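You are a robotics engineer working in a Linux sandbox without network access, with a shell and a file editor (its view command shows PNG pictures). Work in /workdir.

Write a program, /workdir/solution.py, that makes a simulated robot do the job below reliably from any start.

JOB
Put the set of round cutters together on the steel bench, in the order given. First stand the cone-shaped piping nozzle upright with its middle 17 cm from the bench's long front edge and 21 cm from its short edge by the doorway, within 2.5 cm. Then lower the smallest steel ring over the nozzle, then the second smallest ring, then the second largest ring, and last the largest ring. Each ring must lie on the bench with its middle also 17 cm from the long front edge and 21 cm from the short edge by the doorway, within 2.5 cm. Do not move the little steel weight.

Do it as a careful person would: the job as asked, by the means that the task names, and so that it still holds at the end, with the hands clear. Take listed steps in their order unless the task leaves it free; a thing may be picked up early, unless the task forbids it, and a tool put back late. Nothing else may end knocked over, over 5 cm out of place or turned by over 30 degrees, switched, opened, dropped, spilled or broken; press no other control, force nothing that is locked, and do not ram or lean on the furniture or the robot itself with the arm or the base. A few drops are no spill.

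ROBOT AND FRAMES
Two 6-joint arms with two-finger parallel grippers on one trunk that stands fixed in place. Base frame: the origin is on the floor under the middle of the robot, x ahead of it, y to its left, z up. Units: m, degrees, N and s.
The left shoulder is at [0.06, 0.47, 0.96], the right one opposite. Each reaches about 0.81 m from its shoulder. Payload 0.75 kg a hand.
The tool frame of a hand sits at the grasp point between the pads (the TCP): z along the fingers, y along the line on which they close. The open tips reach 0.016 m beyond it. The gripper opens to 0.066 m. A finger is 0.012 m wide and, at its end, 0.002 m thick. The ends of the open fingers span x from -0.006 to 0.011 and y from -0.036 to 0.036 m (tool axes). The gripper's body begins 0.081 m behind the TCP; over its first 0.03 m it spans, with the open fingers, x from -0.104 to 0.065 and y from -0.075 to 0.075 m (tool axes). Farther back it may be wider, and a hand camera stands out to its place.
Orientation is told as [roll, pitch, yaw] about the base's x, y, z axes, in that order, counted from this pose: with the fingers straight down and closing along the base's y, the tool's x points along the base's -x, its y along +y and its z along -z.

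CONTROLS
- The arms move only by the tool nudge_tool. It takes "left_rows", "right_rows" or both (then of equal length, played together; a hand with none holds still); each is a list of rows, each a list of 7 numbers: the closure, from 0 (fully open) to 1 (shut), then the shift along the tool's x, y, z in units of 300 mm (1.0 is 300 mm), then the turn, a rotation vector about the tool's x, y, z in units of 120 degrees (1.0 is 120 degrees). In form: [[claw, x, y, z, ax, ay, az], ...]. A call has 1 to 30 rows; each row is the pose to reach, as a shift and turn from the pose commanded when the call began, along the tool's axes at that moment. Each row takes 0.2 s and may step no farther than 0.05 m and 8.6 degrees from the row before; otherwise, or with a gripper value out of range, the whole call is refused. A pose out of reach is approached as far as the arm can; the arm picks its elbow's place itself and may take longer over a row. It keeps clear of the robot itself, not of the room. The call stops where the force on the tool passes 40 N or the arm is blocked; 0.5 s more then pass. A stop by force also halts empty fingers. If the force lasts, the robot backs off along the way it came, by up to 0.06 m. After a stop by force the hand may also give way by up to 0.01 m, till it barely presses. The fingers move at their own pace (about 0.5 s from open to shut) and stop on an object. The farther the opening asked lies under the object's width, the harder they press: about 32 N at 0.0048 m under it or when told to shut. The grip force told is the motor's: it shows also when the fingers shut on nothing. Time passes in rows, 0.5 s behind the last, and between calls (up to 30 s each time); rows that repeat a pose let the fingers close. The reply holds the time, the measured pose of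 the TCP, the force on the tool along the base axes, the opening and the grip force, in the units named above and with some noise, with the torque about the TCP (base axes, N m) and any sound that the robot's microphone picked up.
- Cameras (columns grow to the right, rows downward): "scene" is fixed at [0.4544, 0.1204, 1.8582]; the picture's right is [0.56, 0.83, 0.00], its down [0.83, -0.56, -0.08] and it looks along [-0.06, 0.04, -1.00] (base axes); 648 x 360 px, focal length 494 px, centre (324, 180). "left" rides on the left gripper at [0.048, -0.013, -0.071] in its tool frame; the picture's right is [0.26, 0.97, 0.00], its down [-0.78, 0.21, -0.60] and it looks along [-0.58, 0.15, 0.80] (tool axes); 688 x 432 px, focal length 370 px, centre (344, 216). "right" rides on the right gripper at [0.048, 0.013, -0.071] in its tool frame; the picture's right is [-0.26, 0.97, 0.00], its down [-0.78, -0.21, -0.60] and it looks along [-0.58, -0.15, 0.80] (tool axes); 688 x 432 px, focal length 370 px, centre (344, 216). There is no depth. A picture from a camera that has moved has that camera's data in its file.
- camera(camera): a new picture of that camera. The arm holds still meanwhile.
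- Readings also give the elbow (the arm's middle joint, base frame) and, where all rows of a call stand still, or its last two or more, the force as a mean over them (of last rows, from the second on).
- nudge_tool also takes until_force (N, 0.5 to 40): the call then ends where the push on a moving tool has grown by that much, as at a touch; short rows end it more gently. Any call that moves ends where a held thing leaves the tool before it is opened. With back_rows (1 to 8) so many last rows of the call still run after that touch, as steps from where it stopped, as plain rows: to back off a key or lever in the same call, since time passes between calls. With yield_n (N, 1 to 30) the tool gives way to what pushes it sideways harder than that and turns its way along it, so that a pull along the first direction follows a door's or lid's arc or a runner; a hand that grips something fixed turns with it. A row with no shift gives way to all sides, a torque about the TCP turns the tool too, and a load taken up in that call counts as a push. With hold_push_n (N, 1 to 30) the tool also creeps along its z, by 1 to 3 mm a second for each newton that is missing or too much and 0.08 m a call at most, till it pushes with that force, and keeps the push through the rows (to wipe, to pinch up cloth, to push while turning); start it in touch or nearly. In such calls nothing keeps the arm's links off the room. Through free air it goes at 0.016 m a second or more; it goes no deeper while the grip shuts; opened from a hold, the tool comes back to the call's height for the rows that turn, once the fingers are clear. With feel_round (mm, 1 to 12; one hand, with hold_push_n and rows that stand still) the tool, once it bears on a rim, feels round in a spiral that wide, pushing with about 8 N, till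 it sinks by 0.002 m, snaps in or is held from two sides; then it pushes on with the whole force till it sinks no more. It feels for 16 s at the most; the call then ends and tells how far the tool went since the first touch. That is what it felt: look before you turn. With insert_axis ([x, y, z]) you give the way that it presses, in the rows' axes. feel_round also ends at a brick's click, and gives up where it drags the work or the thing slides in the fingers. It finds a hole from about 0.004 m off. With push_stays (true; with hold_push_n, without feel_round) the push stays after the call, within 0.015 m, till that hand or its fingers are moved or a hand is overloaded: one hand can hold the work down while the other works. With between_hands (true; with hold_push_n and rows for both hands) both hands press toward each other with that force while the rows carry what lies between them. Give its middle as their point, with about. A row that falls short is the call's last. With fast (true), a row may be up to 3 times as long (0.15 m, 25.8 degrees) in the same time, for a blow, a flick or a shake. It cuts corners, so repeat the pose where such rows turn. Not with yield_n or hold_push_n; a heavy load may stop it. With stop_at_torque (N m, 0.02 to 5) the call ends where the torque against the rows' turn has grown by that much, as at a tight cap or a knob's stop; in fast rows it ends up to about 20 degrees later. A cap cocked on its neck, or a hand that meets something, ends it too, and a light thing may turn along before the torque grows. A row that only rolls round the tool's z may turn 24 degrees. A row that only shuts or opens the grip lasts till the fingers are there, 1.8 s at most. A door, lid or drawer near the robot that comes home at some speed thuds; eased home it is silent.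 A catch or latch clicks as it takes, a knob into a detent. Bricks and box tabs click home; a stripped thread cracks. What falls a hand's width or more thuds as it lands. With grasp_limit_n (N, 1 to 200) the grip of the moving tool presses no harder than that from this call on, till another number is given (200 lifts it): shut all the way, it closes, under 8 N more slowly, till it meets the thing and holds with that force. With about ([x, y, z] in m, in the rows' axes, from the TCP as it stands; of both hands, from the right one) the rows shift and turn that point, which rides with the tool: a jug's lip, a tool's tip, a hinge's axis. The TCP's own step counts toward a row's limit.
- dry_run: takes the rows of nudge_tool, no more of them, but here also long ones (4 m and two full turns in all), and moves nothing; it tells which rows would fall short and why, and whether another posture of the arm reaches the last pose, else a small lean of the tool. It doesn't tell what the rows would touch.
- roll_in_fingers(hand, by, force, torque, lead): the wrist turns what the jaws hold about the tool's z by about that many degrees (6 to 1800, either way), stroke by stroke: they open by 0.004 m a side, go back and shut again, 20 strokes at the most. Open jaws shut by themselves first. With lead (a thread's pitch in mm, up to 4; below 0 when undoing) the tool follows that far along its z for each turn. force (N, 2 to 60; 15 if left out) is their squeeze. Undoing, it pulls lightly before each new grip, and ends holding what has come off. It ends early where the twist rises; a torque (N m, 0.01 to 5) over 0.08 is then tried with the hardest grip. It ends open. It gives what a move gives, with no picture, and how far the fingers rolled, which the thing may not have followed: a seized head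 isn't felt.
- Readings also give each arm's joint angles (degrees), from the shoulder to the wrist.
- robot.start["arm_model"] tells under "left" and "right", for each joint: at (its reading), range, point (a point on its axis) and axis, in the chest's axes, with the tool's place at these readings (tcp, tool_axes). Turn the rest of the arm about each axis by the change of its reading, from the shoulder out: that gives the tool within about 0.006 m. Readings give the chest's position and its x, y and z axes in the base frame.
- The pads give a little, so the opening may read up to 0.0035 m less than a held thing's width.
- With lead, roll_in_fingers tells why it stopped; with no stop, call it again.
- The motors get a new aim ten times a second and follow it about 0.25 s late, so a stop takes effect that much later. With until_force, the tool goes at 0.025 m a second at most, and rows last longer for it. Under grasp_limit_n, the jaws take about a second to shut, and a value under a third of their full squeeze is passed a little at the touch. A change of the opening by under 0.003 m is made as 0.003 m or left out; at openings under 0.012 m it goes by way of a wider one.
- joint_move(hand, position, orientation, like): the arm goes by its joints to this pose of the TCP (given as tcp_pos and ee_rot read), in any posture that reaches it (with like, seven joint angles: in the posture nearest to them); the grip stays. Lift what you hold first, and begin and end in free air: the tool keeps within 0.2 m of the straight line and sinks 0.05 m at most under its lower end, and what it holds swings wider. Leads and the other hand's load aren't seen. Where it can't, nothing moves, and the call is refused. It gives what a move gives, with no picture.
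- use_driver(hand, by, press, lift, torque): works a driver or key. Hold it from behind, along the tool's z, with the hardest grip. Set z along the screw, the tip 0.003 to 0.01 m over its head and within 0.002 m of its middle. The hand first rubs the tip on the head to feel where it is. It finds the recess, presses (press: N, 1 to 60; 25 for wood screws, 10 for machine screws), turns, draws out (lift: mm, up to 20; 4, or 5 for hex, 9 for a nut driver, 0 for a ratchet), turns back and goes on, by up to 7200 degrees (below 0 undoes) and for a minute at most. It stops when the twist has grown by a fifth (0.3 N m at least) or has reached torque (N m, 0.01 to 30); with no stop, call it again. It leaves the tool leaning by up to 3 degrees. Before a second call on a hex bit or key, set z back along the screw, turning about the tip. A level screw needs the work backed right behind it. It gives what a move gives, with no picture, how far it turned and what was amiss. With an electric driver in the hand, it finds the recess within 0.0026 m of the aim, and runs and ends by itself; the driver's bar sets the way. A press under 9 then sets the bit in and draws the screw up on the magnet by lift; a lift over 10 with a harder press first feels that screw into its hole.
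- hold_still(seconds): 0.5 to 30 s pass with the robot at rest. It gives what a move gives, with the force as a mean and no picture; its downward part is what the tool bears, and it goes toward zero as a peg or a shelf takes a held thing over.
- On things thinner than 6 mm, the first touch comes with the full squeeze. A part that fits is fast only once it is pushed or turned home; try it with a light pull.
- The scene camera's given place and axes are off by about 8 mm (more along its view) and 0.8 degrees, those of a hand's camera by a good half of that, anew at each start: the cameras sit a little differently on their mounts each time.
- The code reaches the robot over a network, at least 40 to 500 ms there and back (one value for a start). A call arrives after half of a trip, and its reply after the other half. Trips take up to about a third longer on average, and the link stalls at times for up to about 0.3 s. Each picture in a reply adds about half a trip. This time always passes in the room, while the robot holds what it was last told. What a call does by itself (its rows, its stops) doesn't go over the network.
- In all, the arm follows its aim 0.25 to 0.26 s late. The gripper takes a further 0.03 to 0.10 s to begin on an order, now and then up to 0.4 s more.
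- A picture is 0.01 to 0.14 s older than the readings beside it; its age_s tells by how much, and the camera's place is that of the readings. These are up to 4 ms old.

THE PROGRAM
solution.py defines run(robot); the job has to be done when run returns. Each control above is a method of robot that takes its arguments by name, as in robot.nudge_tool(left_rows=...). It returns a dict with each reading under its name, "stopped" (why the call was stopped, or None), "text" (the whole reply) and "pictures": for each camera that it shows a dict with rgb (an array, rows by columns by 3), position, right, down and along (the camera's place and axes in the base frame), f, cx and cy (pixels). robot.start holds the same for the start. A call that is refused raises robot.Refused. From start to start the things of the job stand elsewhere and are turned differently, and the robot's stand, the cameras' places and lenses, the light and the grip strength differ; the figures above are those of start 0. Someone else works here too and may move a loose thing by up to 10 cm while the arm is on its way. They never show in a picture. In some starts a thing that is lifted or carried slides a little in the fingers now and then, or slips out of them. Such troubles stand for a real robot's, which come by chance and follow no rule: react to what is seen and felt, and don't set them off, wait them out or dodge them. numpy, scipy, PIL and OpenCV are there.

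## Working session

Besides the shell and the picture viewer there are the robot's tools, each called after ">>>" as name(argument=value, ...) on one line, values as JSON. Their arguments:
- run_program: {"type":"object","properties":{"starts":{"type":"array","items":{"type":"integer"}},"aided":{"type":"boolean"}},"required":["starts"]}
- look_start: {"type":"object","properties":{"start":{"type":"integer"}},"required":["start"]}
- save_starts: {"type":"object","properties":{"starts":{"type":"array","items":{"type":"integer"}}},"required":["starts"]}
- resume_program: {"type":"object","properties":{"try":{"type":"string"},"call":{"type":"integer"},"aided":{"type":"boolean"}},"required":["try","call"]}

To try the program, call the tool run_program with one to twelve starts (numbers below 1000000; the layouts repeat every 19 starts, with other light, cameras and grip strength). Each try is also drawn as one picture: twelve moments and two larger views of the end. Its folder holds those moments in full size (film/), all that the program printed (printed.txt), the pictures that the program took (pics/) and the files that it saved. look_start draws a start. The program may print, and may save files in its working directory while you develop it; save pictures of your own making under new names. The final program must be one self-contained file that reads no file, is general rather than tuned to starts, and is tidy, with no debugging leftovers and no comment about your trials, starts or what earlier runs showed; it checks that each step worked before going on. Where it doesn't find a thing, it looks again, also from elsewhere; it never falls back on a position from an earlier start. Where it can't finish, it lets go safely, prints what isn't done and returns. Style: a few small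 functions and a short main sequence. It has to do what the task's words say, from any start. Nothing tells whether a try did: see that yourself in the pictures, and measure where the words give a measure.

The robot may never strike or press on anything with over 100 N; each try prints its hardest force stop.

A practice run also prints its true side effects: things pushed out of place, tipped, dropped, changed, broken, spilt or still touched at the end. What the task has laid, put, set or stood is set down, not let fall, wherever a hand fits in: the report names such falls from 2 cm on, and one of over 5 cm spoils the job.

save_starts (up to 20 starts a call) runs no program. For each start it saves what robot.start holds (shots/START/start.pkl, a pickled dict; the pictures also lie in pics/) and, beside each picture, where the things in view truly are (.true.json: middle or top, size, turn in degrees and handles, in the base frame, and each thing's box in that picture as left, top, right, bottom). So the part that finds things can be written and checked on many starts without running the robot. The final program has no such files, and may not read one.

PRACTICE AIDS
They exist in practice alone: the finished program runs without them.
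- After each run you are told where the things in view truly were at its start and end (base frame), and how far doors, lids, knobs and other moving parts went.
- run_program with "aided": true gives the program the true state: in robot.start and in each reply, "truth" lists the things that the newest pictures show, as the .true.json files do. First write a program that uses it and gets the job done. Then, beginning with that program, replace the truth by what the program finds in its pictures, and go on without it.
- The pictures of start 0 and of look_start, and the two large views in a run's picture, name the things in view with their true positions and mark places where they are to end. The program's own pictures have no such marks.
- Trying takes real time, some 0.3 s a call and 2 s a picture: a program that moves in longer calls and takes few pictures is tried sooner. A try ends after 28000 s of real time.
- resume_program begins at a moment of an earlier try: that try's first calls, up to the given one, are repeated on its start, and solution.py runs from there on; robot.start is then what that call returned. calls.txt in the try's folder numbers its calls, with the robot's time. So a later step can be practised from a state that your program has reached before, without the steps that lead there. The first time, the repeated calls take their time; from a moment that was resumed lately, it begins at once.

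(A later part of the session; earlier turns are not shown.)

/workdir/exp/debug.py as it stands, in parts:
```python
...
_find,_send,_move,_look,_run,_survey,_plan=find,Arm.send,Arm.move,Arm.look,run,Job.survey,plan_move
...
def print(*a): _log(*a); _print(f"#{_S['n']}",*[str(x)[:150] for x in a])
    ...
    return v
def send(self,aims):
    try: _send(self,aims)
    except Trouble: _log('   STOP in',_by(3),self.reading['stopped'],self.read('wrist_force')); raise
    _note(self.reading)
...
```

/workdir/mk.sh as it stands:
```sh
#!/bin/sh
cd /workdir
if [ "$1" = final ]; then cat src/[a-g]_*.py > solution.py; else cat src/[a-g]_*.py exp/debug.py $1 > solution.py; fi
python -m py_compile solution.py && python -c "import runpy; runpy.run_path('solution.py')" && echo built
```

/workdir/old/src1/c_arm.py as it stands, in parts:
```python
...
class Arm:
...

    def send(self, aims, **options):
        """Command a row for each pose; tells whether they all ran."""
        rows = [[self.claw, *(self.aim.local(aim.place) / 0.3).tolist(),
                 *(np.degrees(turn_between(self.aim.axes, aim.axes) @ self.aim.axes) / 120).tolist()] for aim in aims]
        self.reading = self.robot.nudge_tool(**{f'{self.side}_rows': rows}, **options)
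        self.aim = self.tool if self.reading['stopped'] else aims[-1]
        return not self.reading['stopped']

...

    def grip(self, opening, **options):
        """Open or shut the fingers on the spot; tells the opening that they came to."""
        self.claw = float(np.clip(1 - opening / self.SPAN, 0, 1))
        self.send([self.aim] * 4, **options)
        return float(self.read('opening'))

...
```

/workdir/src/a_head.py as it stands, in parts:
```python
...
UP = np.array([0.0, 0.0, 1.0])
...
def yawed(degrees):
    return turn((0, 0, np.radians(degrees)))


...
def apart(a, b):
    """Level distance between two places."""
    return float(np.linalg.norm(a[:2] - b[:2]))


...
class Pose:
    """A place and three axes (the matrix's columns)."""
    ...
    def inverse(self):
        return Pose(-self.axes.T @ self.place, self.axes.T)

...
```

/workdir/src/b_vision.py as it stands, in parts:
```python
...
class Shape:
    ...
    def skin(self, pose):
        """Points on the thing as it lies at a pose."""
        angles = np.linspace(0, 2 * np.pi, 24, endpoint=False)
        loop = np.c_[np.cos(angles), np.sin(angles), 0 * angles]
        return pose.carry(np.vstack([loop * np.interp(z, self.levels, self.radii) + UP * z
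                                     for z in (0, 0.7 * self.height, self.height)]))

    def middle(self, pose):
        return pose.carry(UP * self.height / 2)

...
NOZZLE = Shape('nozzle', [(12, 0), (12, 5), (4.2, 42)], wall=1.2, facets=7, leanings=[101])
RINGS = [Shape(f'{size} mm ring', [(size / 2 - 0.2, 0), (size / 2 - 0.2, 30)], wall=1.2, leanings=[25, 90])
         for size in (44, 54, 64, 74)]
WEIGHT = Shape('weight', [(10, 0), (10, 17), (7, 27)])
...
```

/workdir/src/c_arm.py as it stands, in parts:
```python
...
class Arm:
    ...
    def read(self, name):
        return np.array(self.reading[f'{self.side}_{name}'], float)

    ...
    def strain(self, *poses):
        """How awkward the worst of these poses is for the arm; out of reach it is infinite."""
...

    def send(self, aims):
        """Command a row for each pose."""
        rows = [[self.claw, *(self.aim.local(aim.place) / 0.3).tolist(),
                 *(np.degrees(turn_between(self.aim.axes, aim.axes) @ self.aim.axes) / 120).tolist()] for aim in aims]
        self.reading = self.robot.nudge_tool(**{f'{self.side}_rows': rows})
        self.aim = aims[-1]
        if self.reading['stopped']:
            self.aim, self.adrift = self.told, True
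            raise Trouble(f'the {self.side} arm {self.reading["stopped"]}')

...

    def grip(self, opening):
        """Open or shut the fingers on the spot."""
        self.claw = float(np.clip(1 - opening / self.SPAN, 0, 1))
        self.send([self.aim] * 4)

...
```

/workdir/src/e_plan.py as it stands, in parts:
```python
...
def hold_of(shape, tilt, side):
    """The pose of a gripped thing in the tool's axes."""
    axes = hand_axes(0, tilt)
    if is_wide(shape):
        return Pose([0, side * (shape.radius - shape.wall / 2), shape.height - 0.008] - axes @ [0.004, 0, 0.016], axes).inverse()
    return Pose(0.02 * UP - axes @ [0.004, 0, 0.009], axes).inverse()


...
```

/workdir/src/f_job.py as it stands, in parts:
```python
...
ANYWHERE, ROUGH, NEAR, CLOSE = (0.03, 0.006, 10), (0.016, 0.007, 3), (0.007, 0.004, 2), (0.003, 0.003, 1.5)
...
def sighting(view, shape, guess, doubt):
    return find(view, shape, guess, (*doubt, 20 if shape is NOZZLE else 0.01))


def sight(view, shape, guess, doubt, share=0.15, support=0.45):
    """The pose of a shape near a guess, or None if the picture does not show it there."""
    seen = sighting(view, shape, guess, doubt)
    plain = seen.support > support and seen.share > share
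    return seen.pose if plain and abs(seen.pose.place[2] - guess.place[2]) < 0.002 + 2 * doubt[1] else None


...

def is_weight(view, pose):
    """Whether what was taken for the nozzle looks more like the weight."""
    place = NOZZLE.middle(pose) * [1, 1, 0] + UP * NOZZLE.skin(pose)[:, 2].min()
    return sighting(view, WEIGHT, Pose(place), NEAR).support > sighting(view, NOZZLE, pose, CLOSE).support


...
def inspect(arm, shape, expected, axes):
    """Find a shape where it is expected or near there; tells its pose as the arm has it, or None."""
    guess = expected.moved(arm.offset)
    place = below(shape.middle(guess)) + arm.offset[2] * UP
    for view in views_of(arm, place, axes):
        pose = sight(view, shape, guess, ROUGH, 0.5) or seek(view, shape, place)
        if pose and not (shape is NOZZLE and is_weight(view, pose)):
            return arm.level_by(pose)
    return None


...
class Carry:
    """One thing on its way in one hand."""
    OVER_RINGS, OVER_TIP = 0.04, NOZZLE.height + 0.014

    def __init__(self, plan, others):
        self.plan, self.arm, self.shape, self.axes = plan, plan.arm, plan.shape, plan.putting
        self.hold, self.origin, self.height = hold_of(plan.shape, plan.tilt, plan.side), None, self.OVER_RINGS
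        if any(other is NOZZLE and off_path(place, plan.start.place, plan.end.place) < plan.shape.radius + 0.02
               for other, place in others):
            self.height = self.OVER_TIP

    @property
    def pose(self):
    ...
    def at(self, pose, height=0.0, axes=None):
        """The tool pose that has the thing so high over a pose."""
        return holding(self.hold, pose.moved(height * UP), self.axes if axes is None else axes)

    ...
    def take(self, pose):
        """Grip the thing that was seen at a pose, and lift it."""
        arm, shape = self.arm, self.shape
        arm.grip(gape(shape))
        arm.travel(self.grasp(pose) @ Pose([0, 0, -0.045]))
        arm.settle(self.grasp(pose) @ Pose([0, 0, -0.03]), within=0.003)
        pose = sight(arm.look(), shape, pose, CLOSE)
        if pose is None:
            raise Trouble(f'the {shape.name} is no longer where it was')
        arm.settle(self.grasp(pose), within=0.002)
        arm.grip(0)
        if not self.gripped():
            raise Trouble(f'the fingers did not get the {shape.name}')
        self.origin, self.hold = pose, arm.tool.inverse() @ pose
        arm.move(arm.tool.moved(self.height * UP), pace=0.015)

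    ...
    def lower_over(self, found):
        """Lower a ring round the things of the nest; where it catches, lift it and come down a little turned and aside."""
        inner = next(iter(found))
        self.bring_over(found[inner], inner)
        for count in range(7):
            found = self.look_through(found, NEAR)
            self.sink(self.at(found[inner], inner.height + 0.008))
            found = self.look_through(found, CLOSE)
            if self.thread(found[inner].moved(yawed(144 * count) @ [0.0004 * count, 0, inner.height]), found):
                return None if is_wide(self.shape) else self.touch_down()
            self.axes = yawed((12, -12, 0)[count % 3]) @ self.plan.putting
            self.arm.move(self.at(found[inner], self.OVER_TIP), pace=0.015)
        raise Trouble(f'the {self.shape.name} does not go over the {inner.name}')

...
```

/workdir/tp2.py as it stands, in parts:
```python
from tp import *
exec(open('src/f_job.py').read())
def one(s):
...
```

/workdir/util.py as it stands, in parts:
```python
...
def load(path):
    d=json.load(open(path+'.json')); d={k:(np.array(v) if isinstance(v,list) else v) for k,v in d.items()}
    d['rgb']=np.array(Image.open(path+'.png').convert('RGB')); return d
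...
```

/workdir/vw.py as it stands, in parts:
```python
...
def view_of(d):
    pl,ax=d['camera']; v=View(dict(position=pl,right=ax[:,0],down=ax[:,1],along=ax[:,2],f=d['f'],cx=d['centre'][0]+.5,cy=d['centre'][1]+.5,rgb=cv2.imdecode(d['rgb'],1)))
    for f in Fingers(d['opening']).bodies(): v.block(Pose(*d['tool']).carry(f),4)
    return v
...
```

```bash
cd /workdir && head -24 runs/024_start11/calls.txt | tail -14; cp -r src old/src6 && python - <<'E'
import re
def sub(f,a,b):
    s=open(f).read(); assert s.count(a)==1,(f,a,s.count(a)); open(f,'w').write(s.replace(a,b))
sub('src/c_arm.py','def send(self, aims):','def send(self, aims, **options):')
sub('src/c_arm.py',"nudge_tool(**{f'{self.side}_rows': rows})","nudge_tool(**{f'{self.side}_rows': rows}, **options)")
sub('src/c_arm.py','def grip(self, opening):','def grip(self, opening, **options):')
sub('src/c_arm.py','self.send([self.aim] * 4)','self.send([self.aim] * 4, **options)')
sub('src/e_plan.py','''    """The pose of a gripped thing in the tool's axes."""''','''    """The pose of a gripped thing in the tool's axes; the cone is met by the middle of the fingers' ends, not by a corner."""''')
sub('src/e_plan.py','''    return Pose(0.02 * UP - axes @ [0.004, 0, 0.009], axes).inverse()''','''    back = np.interp(tilt, (-55, -30, 30, 55), (0, -0.004, 0.004, 0)) if shape is NOZZLE else 0
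    return Pose([-back, 0, 0.02] - axes @ [0.004, 0, 0.009], axes).inverse()''')
sub('src/f_job.py','''        arm.grip(0)
''','''        arm.grip(0, grasp_limit_n=self.LIGHT if shape is NOZZLE else self.FIRM)
''')
sub('src/f_job.py','''NOZZLE.height + 0.014
''','''NOZZLE.height + 0.014
    LIGHT, FIRM = 7, 200  # newtons of grip; a hard squeeze can shoot the cone out of the fingers
''')
sub('src/f_job.py','''            self.axes = yawed((12, -12, 0)[count % 3]) @ self.plan.putting
''','''            turned = yawed((12, -12, 0)[count % 3]) @ self.plan.putting
            self.axes = turned if self.arm.strain(self.at(found[inner], 0, turned)) < np.inf else self.plan.putting
''')
sub('src/f_job.py','''def is_weight(view, pose):
    """Whether what was taken for the nozzle looks more like the weight."""
    place = NOZZLE.middle(pose) * [1, 1, 0] + UP * NOZZLE.skin(pose)[:, 2].min()
    return sighting(view, WEIGHT, Pose(place), NEAR).support > sighting(view, NOZZLE, pose, CLOSE).support
''','''def is_lookalike(view, pose):
    """Whether what was taken for the nozzle looks more like the weight or the flank of a ring."""
    spot = Pose(NOZZLE.middle(pose) * [1, 1, 0] + UP * NOZZLE.skin(pose)[:, 2].min())
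    support = sighting(view, NOZZLE, pose, CLOSE).support
    rivals = [(shape, sight(view, shape, spot, ROUGH if shape in RINGS else NEAR, 0.5, support))
              for shape in [WEIGHT] + RINGS * int(support < 0.7)]
    return any(rival and apart(rival.place, spot.place) < shape.radius + 0.004 for shape, rival in rivals)
''')
sub('src/f_job.py','is_weight(view, pose)):','is_lookalike(view, pose)):')
sub('exp/debug.py','''def send(self,aims):
    try: _send(self,aims)''','''def send(self,aims,**k):
    try: _send(self,aims,**k)''')
E
cat > tw.py <<'E'
from vw import *
import time
for r in sorted(glob.glob('runs/*/data.pkl'))[-40:]:
    L=pickle.load(open(r,'rb'))
    for k,d in enumerate(L):
        F=[f for f in d['fits'] if f.get('by')=='is_weight' and f['shape']=='nozzle']
        if F:
            t=time.time(); v=view_of(d); p=Pose(*F[0]['guess'])
            T={o['name']:o['centre'] for o in d['truth'] or []}
            tn=T.get('star piping nozzle')
            print(r[5:16],k,'sup %.2f'%F[0]['support'],'true off',None if tn is None else round(apart(np.array(tn),NOZZLE.middle(p))*1000),'lookalike',is_lookalike(v,p),'%.1fs'%(time.time()-t))
E
export OMP_NUM_THREADS=1 OPENBLAS_NUM_THREADS=1; python tw.py
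```

```text
11 34.9 s camera
12 36.8 s nudge_tool
13 38.2 s nudge_tool
14 39.6 s nudge_tool
15 41.0 s nudge_tool
16 41.2 s camera
17 42.8 s nudge_tool
18 46.1 s nudge_tool
19 47.7 s nudge_tool
20 48.0 s camera
21 50.8 s nudge_tool
22 51.0 s camera
23 52.9 s nudge_tool
24 53.2 s cameraTraceback (most recent call last):
  File "/workdir/tw.py", line 6, in <module>
    F=[f for f in d['fits'] if f.get('by')=='is_weight' and f['shape']=='nozzle']
                  ~^^^^^^^^
TypeError: string indices must be integers, not 'str'
```

```bash
cd /workdir && export OMP_NUM_THREADS=1 OPENBLAS_NUM_THREADS=1; sed -i "s/for r in sorted(glob.glob('runs\/\*\/data.pkl'))\[-40:\]:/for r in sorted(glob.glob('runs\/0[12]*\/data.pkl'))[-34:]:/; s/        F=\[f for f in d\['fits'\]/        if not isinstance(d,dict): continue\n        F=[f for f in d['fits']/" tw.py; python tw.py
```

```text
Traceback (most recent call last):
  File "/workdir/tw.py", line 7, in <module>
    F=[f for f in d['fits'] if f.get('by')=='is_weight' and f['shape']=='nozzle']
                  ~^^^^^^^^
KeyError: 'fits'
```

```bash
cd /workdir && export OMP_NUM_THREADS=1 OPENBLAS_NUM_THREADS=1; sed -i "s/if not isinstance(d,dict): continue/if not isinstance(d,dict) or 'fits' not in d: continue/" tw.py; python tw.py
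```

```text
014_start0/ 0 sup 0.60 true off None lookalike False 0.6s
014_start0/ 4 sup 0.54 true off None lookalike False 1.5s
014_start0/ 7 sup 0.62 true off None lookalike False 0.5s
014_start0/ 10 sup 0.55 true off None lookalike False 0.5sTraceback (most recent call last):
  File "/workdir/tw.py", line 10, in <module>
    T={o['name']:o['centre'] for o in d['truth'] or []}
                 ~^^^^^^^^^^
KeyError: 'centre'
```

```bash
cd /workdir && export OMP_NUM_THREADS=1 OPENBLAS_NUM_THREADS=1; sed -i "s/o\['centre'\] for o in/o.get('centre') for o in/" tw.py; python tw.py
```

```text
014_start0/ 0 sup 0.60 true off None lookalike False 0.5s
014_start0/ 4 sup 0.54 true off None lookalike False 1.5s
014_start0/ 7 sup 0.62 true off None lookalike False 0.6s
014_start0/ 10 sup 0.55 true off None lookalike False 0.5s
015_start1/ 0 sup 0.61 true off 4 lookalike False 0.4s
015_start1/ 4 sup 0.53 true off 45 lookalike True 1.3s
015_start1/ 10 sup 0.55 true off 46 lookalike True 1.2s
015_start1/ 16 sup 0.55 true off 7 lookalike False 1.4s
015_start1/ 22 sup 0.55 true off 43 lookalike True 1.2s
015_start1/ 28 sup 0.58 true off 49 lookalike True 1.2s
015_start1/ 34 sup 0.56 true off 45 lookalike True 1.1s
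015_start1/ 40 sup 0.58 true off 10 lookalike False 0.4s
015_start1/ 46 sup 0.54 true off 10 lookalike False 1.5s
015_start1/ 52 sup 0.57 true off 12 lookalike False 0.5s
015_start11 0 sup 0.64 true off 3 lookalike False 0.4s
015_start11 4 sup 0.56 true off 11 lookalike False 1.2s
015_start4/ 0 sup 0.69 true off 8 lookalike False 0.5s
015_start4/ 3 sup 0.62 true off 4 lookalike False 0.4s
015_start4/ 6 sup 0.70 true off 4 lookalike False 0.4s
015_start4/ 9 sup 0.55 true off 3 lookalike False 0.5s
015_start9/ 0 sup 0.61 true off 6 lookalike False 0.4s
015_start9/ 4 sup 0.65 true off 10 lookalike False 0.5s
015_start9/ 8 sup 0.66 true off 6 lookalike False 1.4s
015_start9/ 11 sup 0.67 true off 10 lookalike False 0.5s
016_start0/ 0 sup 0.65 true off None lookalike False 0.5s
016_start0/ 35 sup 0.56 true off None lookalike False 1.4s
016_start0/ 41 sup 0.58 true off None lookalike False 1.4s
016_start0/ 47 sup 0.47 true off None lookalike False 1.4s
016_start0/ 53 sup 0.66 true off None lookalike False 0.4s
016_start11 0 sup 0.72 true off None lookalike False 0.5s
016_start11 2 sup 0.71 true off None lookalike False 0.5s
016_start11 11 sup 0.63 true off None lookalike False 0.5s
017_start0/ 0 sup 0.74 true off None lookalike False 0.4s
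017_start10 0 sup 0.75 true off None lookalike False 0.5s
017_start2/ 0 sup 0.80 true off None lookalike False 0.4s
017_start2/ 1 sup 0.74 true off None lookalike False 0.4s
017_start2/ 4 sup 0.80 true off None lookalike False 0.4s
017_start2/ 5 sup 0.79 true off None lookalike False 0.5s
017_start2/ 8 sup 0.78 true off None lookalike False 0.5s
017_start2/ 9 sup 0.81 true off None lookalike False 0.4s
017_start2/ 12 sup 0.78 true off None lookalike False 0.5s
017_start2/ 13 sup 0.75 true off None lookalike False 0.5s
017_start2/ 16 sup 0.81 true off None lookalike False 0.5s
017_start2/ 17 sup 0.78 true off None lookalike False 0.5s
017_start9/ 0 sup 0.74 true off None lookalike False 0.5s
018_start14 0 sup 0.74 true off None lookalike False 0.5s
018_start14 3 sup 0.82 true off None lookalike False 0.4s
018_start2/ 0 sup 0.80 true off None lookalike False 0.4s
018_start2/ 1 sup 0.78 true off None lookalike False 0.5s
018_start2/ 4 sup 0.81 true off None lookalike False 0.5s
018_start5/ 0 sup 0.73 true off None lookalike False 0.5s
018_start5/ 3 sup 0.81 true off None lookalike False 0.5s
018_start6/ 0 sup 0.67 true off None lookalike False 1.4s
019_start2/ 0 sup 0.82 true off 4 lookalike False 0.4s
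019_start2/ 1 sup 0.69 true off 5 lookalike False 1.3s
019_start9/ 0 sup 0.74 true off 4 lookalike False 0.4s
020_start1/ 0 sup 0.68 true off 4 lookalike False 1.2s
020_start3/ 0 sup 0.91 true off 108 lookalike False 0.4s
020_start3/ 5 sup 0.82 true off 3 lookalike False 0.4s
020_start3/ 8 sup 0.79 true off 3 lookalike False 0.5s
020_start4/ 0 sup 0.73 true off 1 lookalike False 0.4s
020_start7/ 0 sup 0.74 true off 2 lookalike False 0.5s
021_start11 0 sup 0.77 true off 1 lookalike False 0.5s
021_start11 8 sup 0.64 true off 618 lookalike True 1.0s
021_start11 9 sup 0.63 true off 618 lookalike True 1.3s
021_start11 10 sup 0.61 true off 619 lookalike True 1.2s
021_start12 0 sup 0.76 true off 3 lookalike False 0.4s
021_start13 0 sup 0.80 true off 3 lookalike False 0.5s
021_start15 0 sup 0.82 true off 4 lookalike False 0.4s
021_start16 0 sup 0.74 true off 8 lookalike False 0.5s
021_start17 0 sup 0.71 true off 7 lookalike False 0.5s
021_start18 0 sup 0.77 true off 6 lookalike False 0.4s
021_start8/ 0 sup 0.74 true off 6 lookalike False 0.5s
```

```bash
cd /workdir && export OMP_NUM_THREADS=1; head -40 runs/020_start3/log.txt | cut -c1-160; python vw.py 020_start3 0 1; cp pics/a.png pics/b.png;  python vw.py 015_start1 4 10; python -c "
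import cv2,numpy as np
cv2.imwrite('pics/a.png',np.vstack([cv2.imread('pics/b.png'),cv2.imread('pics/a.png')]))"
```

```text
   joint_move left None [6.6, -32.2, 0.0, 114.3, -0.1, 98.8, 0.6]
   joint_move right None [5.9, -32.2, 0.0, 114.2, 0.1, 99.1, 0.2]
SURVEY goal [452.5 182.2] nest off [0. 0.] {'54': [388, 132], '44': [502, 132], '74': [358, 22], '64': [458, 54]} [[522, 372], [724, -138], [754, -172], [722, -
PLAN nozzle l +0/0 s0.0
    [522. 372. 900.] [452.5 182.2] offset [0. 0. 0.] twist [0. 0. 0.]
 #4 l inspect z105 err [-0.3  0.7 -0.6] 0.3 F [2 0 6] o66.0
   pic0 nozzle sup 0.00 share 0.00 d [ -1.9 -65.8   1.1] [ 0.5 -0.3  9.7] lean 1 inspect
   pic0 nozzle sup 0.91 share 0.30 d [ -5.8 -76.4   0.9] [ -4.2 -28.7  -6.2] lean 97 seek
   pic0 weight sup 0.00 share 0.00 d [0. 0. 0.] [0. 0. 0.] lean 0 is_weight
   pic0 nozzle sup 0.91 share 0.29 d [-0. -0. -0.] [-0.1  0.   0.1] lean 97 is_weight
PLAN nozzle l +75/0 s7.9 lean 97>0
    [516.2 316.2 913.2] [452.5 182.2] offset [0. 0. 0.] twist [0. 0. 0.]
 #6 l inspect z108 err [-0.1 -0.5 -0. ] 0.4 F [-1 -1  6] o66.0
   pic1 nozzle sup 0.00 share 0.00 d [-63.7 -14.2  -4.2] [ 0.  -3.2 -5.1] lean 97 inspect
 #8 l inspect z153 err [-1.1 -0.9 -1.1] 0.4 F [-23   3  -9] o66.0
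   pic2 nozzle sup 0.00 share 0.00 d [-52.8 -41.1  -3.2] [-3.4  6.5 -9.5] lean 93 inspect
Trouble: the nozzle is not where it seemed to be
 #10 l park z190 err [-1.6  0.9  1.8] 1.1 F [10 -1  4] o66.0
SURVEY goal [452.5 182.2] nest off [0. 0.] {'44': [502, 132], '54': [388, 132], '74': [358, 22], '64': [458, 54]} [[462, 366], [724, -138], [754, -172], [722, -
PLAN nozzle l +75/0 s7.9 lean 97>0
    [516.2 316.2 913.2] [452.5 182.2] offset [0. 0. 0.] twist [0. 0. 0.]
 #12 l inspect z108 err [ 0.8 -1.7 -2.6] 0.6 F [ 2 -2  6] o66.0
   pic3 nozzle sup 0.00 share 0.00 d [-66.4 -24.8   5.1] [ 1.5 21.9 -0.1] lean 97 inspect
 #14 l inspect z153 err [-1.  -1.4 -0.3] 0.1 F [-23   4 -10] o66.0
   pic4 nozzle sup 0.00 share 0.00 d [-50.7 -19.5   0.3] [-1.1  0.3 -1. ] lean 96 inspect
Trouble: the nozzle is not where it seemed to be
 #16 l park z190 err [-1.1  0.8  1.7] 0.5 F [10 -2  5] o66.0
SURVEY goal [452.5 182.2] nest off [0. 0.] {'54': [388, 132], '44': [502, 132], '74': [358, 22], '64': [458, 54]} [[462, 366], [724, -138], [754, -172], [722, -
PLAN nozzle l +0/0 s0.0
    [462. 366. 900.] [452.5 182.2] offset [0. 0. 0.] twist [0. 0. 0.]
 #18 l inspect z105 err [ 0.2 -0.2 -0. ] 0.2 F [2 1 6] o66.0
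   pic5 nozzle sup 0.82 share 1.00 d [-13.   16.9  -0.2] [-0.   1.5 15.3] lean 1 inspect
   pic5 weight sup 0.51 share 1.00 d [-1.4 -0.4 -0.9] [ 1.2 -0.3 -0. ] lean 1 is_weight
   pic5 nozzle sup 0.82 share 1.00 d [-0.  0.  0.] [0. 0. 0.] lean 2 is_weight
 #21 l take z74 err [0.3 1.4 1.5] 0.2 F [1 0 7] o42.0
 #22 l take z59 err [ 0.3  0.1 -0.5] 0.2 F [1 1 6] o42.0
   pic6 nozzle sup 0.79 share 1.00 d [ 0.3  1.2 -1.2] [-0.1  0.7  1.3] lean 1 take
 #24 l take z28 err [-0.7 -0.1 -0.4] 0.4 F [0 0 6] o42.0
 #26 l take z67 err [ 0.2  0.2 -2.3] 0.4 F [ 1 -1 -9] o17.9
 #27 l set_down z68 err [ 0.2  0.8 -0.2] 0.2 F [-19   2  -5] o17.9
```

View /workdir/pics/a.png

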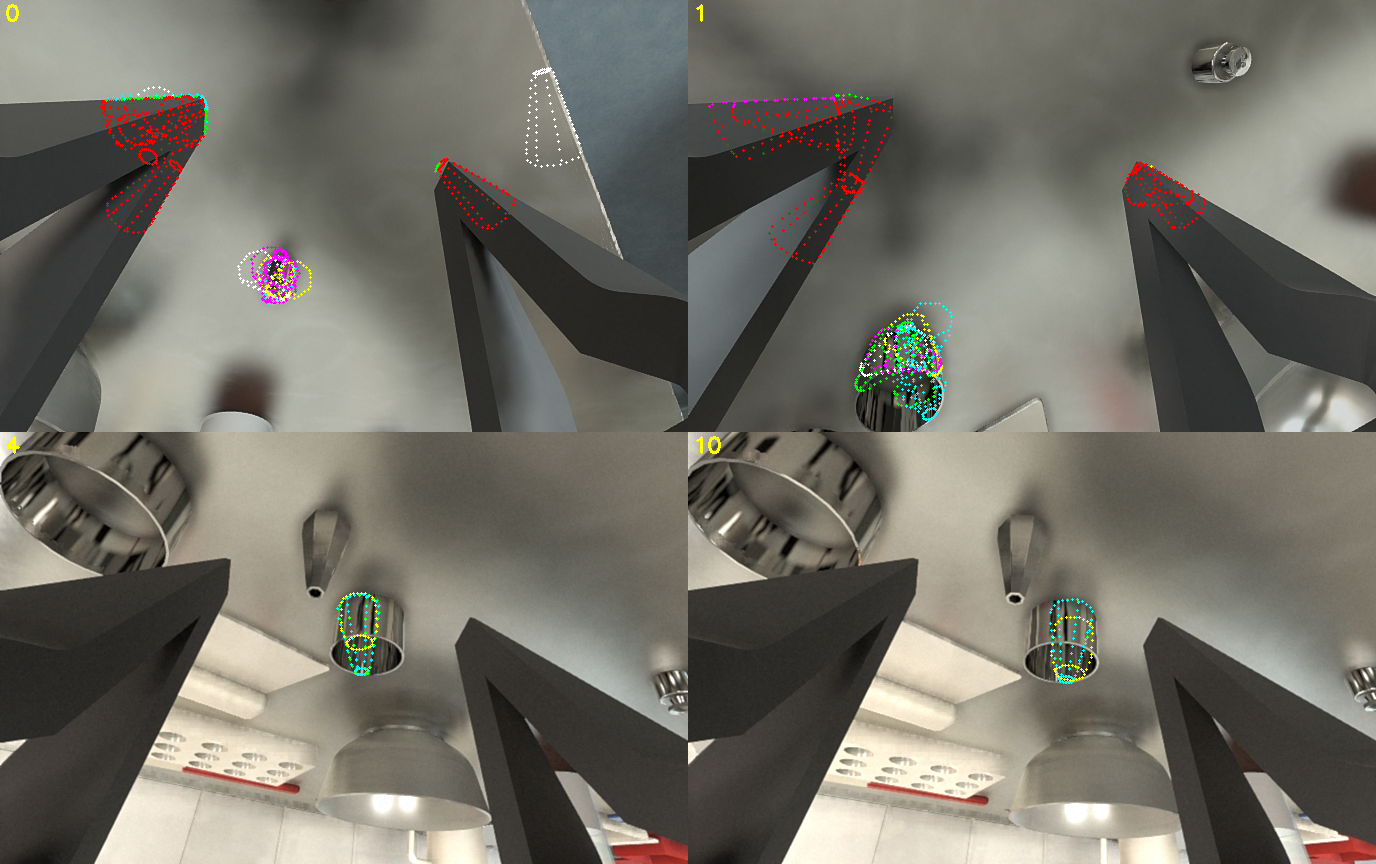

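```bash
cd /workdir && ./mk.sh
```

```text
built
```

>>> run_program(starts=[11,20,21,24,25,28], aided=true)

```text
start 11: the program ran to its end; ended at 173 s after 44 calls; force stops 0; side effects: nozzle tipped; nozzle on the floor; nozzle was dropped, not set down; picture: runs/026_start11/film.png
truly, at the start (base frame, m): star piping nozzle middle [0.52, 0.252, 0.921], turned 101.0 degrees; pastry ring middle [0.652, 0.185, 0.915], turned -91.0 degrees; pastry ring middle [0.445, 0.106, 0.915], turned -128.0 degrees; pastry ring middle [0.502, 0.021, 0.915], turned -45.0 degrees; pastry ring middle [0.399, 0.0, 0.915], turned 142.0 degrees; bench scraper middle [0.62, -0.011, 0.911], turned -55.0 degrees; test weight middle [0.686, 0.304, 0.913], turned -45.0 degrees
truly, at the end (base frame, m): star piping nozzle middle [0.683, -0.187, 0.007], turned 48.0 degrees; main bench top [1.11, 0.332, 0.9], turned -45.0 degrees; pastry ring middle [0.652, 0.185, 0.915], turned -91.0 degrees; pastry ring middle [0.445, 0.106, 0.915], turned -128.0 degrees; pastry ring middle [0.502, 0.021, 0.915], turned -45.0 degrees; pastry ring middle [0.399, 0.0, 0.915], turned 142.0 degrees
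#3 PLAN nozzle l +25/0 s0.8
#15 Trouble: the left arm stopped in row 5 (left hand): the held thing left the tool; the commanded pose is now the measured one
#18 PLAN nozzle l +35/0 s1.5
#22 Trouble: the nozzle is not where it seemed to be
#24 Trouble: the nozzle is out of reach
#25 PLAN nozzle l +35/0 s2.1
#29 Trouble: the nozzle is not where it seemed to be
#31 Trouble: the nozzle is out of reach
#32 PLAN nozzle r +60/0 s31.2
#36 Trouble: the nozzle is not where it seemed to be
#38 Trouble: the nozzle is out of reach
#39 PLAN nozzle l +35/0 s1.5
#43 Trouble: the nozzle is not where it seemed to be
#44 Not done. Not seen in place: nozzle, 44 mm ring, 54 mm ring, 64 mm ring, 74 mm ring.
#44 real 692 pics 10

start 20: the program ran to its end; ended at 358 s after 167 calls; force stops 0; side effects: none; picture: runs/026_start20/film.png
truly, at the start (base frame, m): star piping nozzle middle [0.513, 0.316, 0.921], turned -28.0 degrees; pastry ring middle [0.554, 0.179, 0.915], turned -152.0 degrees; pastry ring middle [0.383, 0.171, 0.915], turned -45.0 degrees; pastry ring middle [0.44, 0.086, 0.915], turned 116.0 degrees; pastry ring middle [0.361, 0.038, 0.915], turned 136.0 degrees; test weight middle [0.652, 0.369, 0.913], turned -45.0 degrees; bench scraper middle [0.586, 0.054, 0.911], turned -55.0 degrees
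truly, at the end (base frame, m): star piping nozzle middle [0.477, 0.173, 0.921], turned -29.0 degrees; pastry ring middle [0.481, 0.173, 0.915], turned -159.0 degrees; pastry ring middle [0.482, 0.174, 0.915], turned -50.0 degrees; pastry ring middle [0.483, 0.175, 0.915], turned 126.0 degrees; pastry ring middle [0.482, 0.175, 0.915], turned 135.0 degrees
#3 PLAN nozzle l +10/0 s0.1
#23 PLAN 44 mm  l -20/0 s1.0
#50 THREAD 44 True [ -0.1   0.9 -20.1]
#63 PLAN 54 mm  l -15/0 s0.5
#89 THREAD 54 True [ -0.2   0.1 -19.2]
#99 PLAN 64 mm  l -20/1 s0.8
#124 THREAD 64 True [  0.5  -0.5 -16.7]
#131 PLAN 74 mm  l -15/1 s0.5
#157 THREAD 74 True [  1.1  -0.  -16.9]
#167 Done.
#167 real 1295 pics 36

start 21: the program ran to its end; ended at 387 s after 184 calls; force stops 0; side effects: none; picture: runs/026_start21/film.png
truly, at the start (base frame, m): star piping nozzle middle [0.601, 0.077, 0.921], turned -14.0 degrees; main bench top [1.02, -0.3, 0.9], turned -90.0 degrees; pastry ring middle [0.631, -0.129, 0.915], turned -40.0 degrees; pastry ring middle [0.37, -0.032, 0.915], turned -90.0 degrees; pastry ring middle [0.37, -0.152, 0.915], turned -90.0 degrees; pastry ring middle [0.305, -0.092, 0.915], turned -90.0 degrees; bench scraper middle [0.431, -0.258, 0.911], turned -100.0 degrees; dome bonbon mould middle [0.44, -0.462, 0.912], turned -180.0 degrees; mixing bowl middle [0.64, -0.312, 0.938], turned -180.0 degrees; test weight middle [0.7, -0.082, 0.913], turned -90.0 degrees; rubber spatula middle [0.507, -0.611, 0.906], turned -176.0 degrees
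truly, at the end (base frame, m): star piping nozzle middle [0.465, -0.063, 0.921], turned -24.0 degrees; main bench top [1.02, -0.3, 0.9], turned -90.0 degrees; pastry ring middle [0.469, -0.064, 0.915], turned -83.0 degrees; pastry ring middle [0.47, -0.065, 0.915], turned -92.0 degrees; pastry ring middle [0.469, -0.065, 0.915], turned -56.0 degrees; pastry ring middle [0.469, -0.066, 0.915], turned -115.0 degrees; dome bonbon mould middle [0.44, -0.462, 0.912], turned -180.0 degrees; bench scraper middle [0.431, -0.258, 0.911], turned -100.0 degrees; rubber spatula middle [0.507, -0.611, 0.906], turned -176.0 degrees
#3 PLAN nozzle l +40/0 s2.3
#5 Trouble: the cameras differ on the place of the nozzle; looking again
#7 PLAN nozzle l +40/0 s3.4
#28 PLAN 44 mm  r -35/0 s5.3
#53 THREAD 44 True [  1.1  -0.5 -21.2]
#65 PLAN 54 mm  r -20/0 s0.7
#91 THREAD 54 True [  0.1  -0.5 -18.8]
#102 PLAN 64 mm  r -20/-1 s1.0
#127 THREAD 64 True [ -0.3   0.5 -21. ]
#135 PLAN 74 mm  r -20/-1 s0.8
#159 THREAD 74 False [ 0.7  0.8 -2.8]
#171 THREAD 74 True [  0.1  -0.5 -16.4]
#184 Done.
#184 real 1365 pics 39

start 24: the program ran to its end; ended at 498 s after 192 calls; force stops 0; side effects: nozzle tipped; picture: runs/026_start24/film.png
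truly, at the start (base frame, m): star piping nozzle middle [0.685, 0.11, 0.921], turned 120.0 degrees; pastry ring middle [0.636, -0.023, 0.915], turned 1.0 degrees; pastry ring middle [0.484, -0.066, 0.915], turned 164.0 degrees; pastry ring middle [0.528, -0.146, 0.915], turned -45.0 degrees; pastry ring middle [0.44, -0.15, 0.915], turned -45.0 degrees; bench scraper middle [0.646, -0.178, 0.911], turned -55.0 degrees
truly, at the end (base frame, m): star piping nozzle middle [0.638, -0.023, 0.907], turned 150.0 degrees; pastry ring middle [0.545, -0.24, 0.915], turned 35.0 degrees; pastry ring middle [0.484, -0.066, 0.915], turned 164.0 degrees; pastry ring middle [0.528, -0.147, 0.915], turned -45.0 degrees; pastry ring middle [0.44, -0.15, 0.915], turned -45.0 degrees
#3 PLAN nozzle l +55/0 s8.0 ASIDE
#12 Trouble: the nozzle is no longer where it was
#14 PLAN nozzle l +45/0 s2.5 ASIDE
#36 PLAN nozzle r +40/0 s2.3
#49 Trouble: the right arm stopped in row 6 (right hand): the held thing left the tool; the commanded pose is now the measured one
#52 PLAN nozzle r +30/0 s9.9
#72 PLAN nozzle r +40/0 s3.1
#94 PLAN 44 mm  r +55/0 s10.0 ASIDE
#116 PLAN 44 mm  r -35/0 s2.8
#134 Trouble: the right arm stopped in row 8 (right hand): the held thing left the tool; the commanded pose is now the measured one
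#139 PLAN 44 mm  r +25/0 s3.6 ASIDE
#161 PLAN nozzle r +35/0 s2.6
#163 PLAN nozzle l -115/0 s84.3 ASIDE lean 101>101
#175 Trouble: the fingers did not get the nozzle
#179 PLAN nozzle l +100/0 s77.7 ASIDE lean 100>100
#191 Trouble: the fingers did not get the nozzle
#192 Not done. Not seen in place: 44 mm ring, 54 mm ring, 64 mm ring, 74 mm ring.
#192 real 1714 pics 28

start 25: the program ran to its end; ended at 448 s after 183 calls; force stops 0; side effects: none; picture: runs/026_start25/film.png
truly, at the start (base frame, m): star piping nozzle middle [0.594, 0.023, 0.921], turned -39.0 degrees; pastry ring middle [0.522, -0.103, 0.915], turned 144.0 degrees; pastry ring middle [0.434, -0.031, 0.915], turned 10.0 degrees; pastry ring middle [0.42, -0.124, 0.915], turned -90.0 degrees; pastry ring middle [0.355, -0.064, 0.915], turned -90.0 degrees; bench scraper middle [0.481, -0.23, 0.911], turned -100.0 degrees; dome bonbon mould middle [0.49, -0.434, 0.912], turned -180.0 degrees
truly, at the end (base frame, m): star piping nozzle middle [0.507, -0.017, 0.921], turned -76.0 degrees; pastry ring middle [0.506, -0.013, 0.915], turned 144.0 degrees; pastry ring middle [0.505, -0.012, 0.915], turned 40.0 degrees; pastry ring middle [0.505, -0.011, 0.915], turned -142.0 degrees; pastry ring middle [0.504, -0.011, 0.915], turned -106.0 degrees; dome bonbon mould middle [0.49, -0.434, 0.912], turned -180.0 degrees; bench scraper middle [0.481, -0.23, 0.911], turned -100.0 degrees; rubber spatula middle [0.557, -0.583, 0.906], turned -176.0 degrees; turner middle [0.58, -0.582, 1.266], turned 90.0 degrees
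#3 PLAN nozzle r +30/0 s1.6
#7 Trouble: the nozzle is not where it seemed to be
#9 PLAN nozzle r +30/0 s1.9
#13 Trouble: the nozzle is not where it seemed to be
#15 PLAN nozzle r +30/0 s2.3
#17 PLAN nozzle l +50/0 s4.7
#39 PLAN 44 mm  r -30/0 s2.3
#62 THREAD 44 True [  0.1   0.2 -20. ]
#74 PLAN 54 mm  r -30/0 s7.7
#100 THREAD 54 True [ -1.3  -0.1 -19.9]
#111 PLAN 64 mm  r -35/-1 s2.2
#135 THREAD 64 True [ -0.4   0.4 -14.4]
#143 PLAN 74 mm  r -30/-1 s1.6
#170 THREAD 74 True [ -0.5   0.  -17.1]
#183 Done.
#183 real 1525 pics 41

start 28: the program ran to its end; ended at 377 s after 167 calls; force stops 0; side effects: none; picture: runs/026_start28/film.png
truly, at the start (base frame, m): star piping nozzle middle [0.535, -0.154, 0.921], turned 167.0 degrees; main bench top [0.97, -0.45, 0.9], turned -90.0 degrees; pastry ring middle [0.594, -0.215, 0.915], turned 175.0 degrees; pastry ring middle [0.339, -0.135, 0.915], turned 174.0 degrees; pastry ring middle [0.32, -0.237, 0.915], turned -90.0 degrees; pastry ring middle [0.231, -0.17, 0.915], turned -84.0 degrees; bench scraper middle [0.381, -0.343, 0.911], turned -100.0 degrees; dome bonbon mould middle [0.39, -0.547, 0.912], turned -180.0 degrees; mixing bowl middle [0.59, -0.397, 0.938], turned -180.0 degrees; rubber spatula middle [0.457, -0.696, 0.906], turned -176.0 degrees
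truly, at the end (base frame, m): star piping nozzle middle [0.408, -0.219, 0.921], turned 166.0 degrees; main bench top [0.97, -0.45, 0.9], turned -90.0 degrees; pastry ring middle [0.409, -0.218, 0.915], turned -176.0 degrees; pastry ring middle [0.41, -0.218, 0.915], turned 178.0 degrees; pastry ring middle [0.41, -0.218, 0.915], turned -97.0 degrees; pastry ring middle [0.41, -0.218, 0.915], turned -86.0 degrees; bench scraper middle [0.381, -0.343, 0.911], turned -100.0 degrees; dome bonbon mould middle [0.39, -0.547, 0.912], turned -180.0 degrees; rubber spatula middle [0.457, -0.696, 0.906], turned -176.0 degrees; mixing bowl middle [0.59, -0.397, 0.938], turned -180.0 degrees
#3 PLAN nozzle r +15/0 s0.2
#24 PLAN 44 mm  r -25/0 s1.0
#50 THREAD 44 True [  0.2   0.1 -20.7]
#62 PLAN 54 mm  r -10/0 s0.1
#87 THREAD 54 True [  0.4  -0.4 -17.6]
#97 PLAN 64 mm  r -10/-1 s0.1
#123 THREAD 64 True [  0.3   0.4 -20.4]
#130 PLAN 74 mm  r -10/-1 s0.1
#157 THREAD 74 True [  0.8   0.4 -26.5]
#167 Done.
#167 real 1343 pics 36
```

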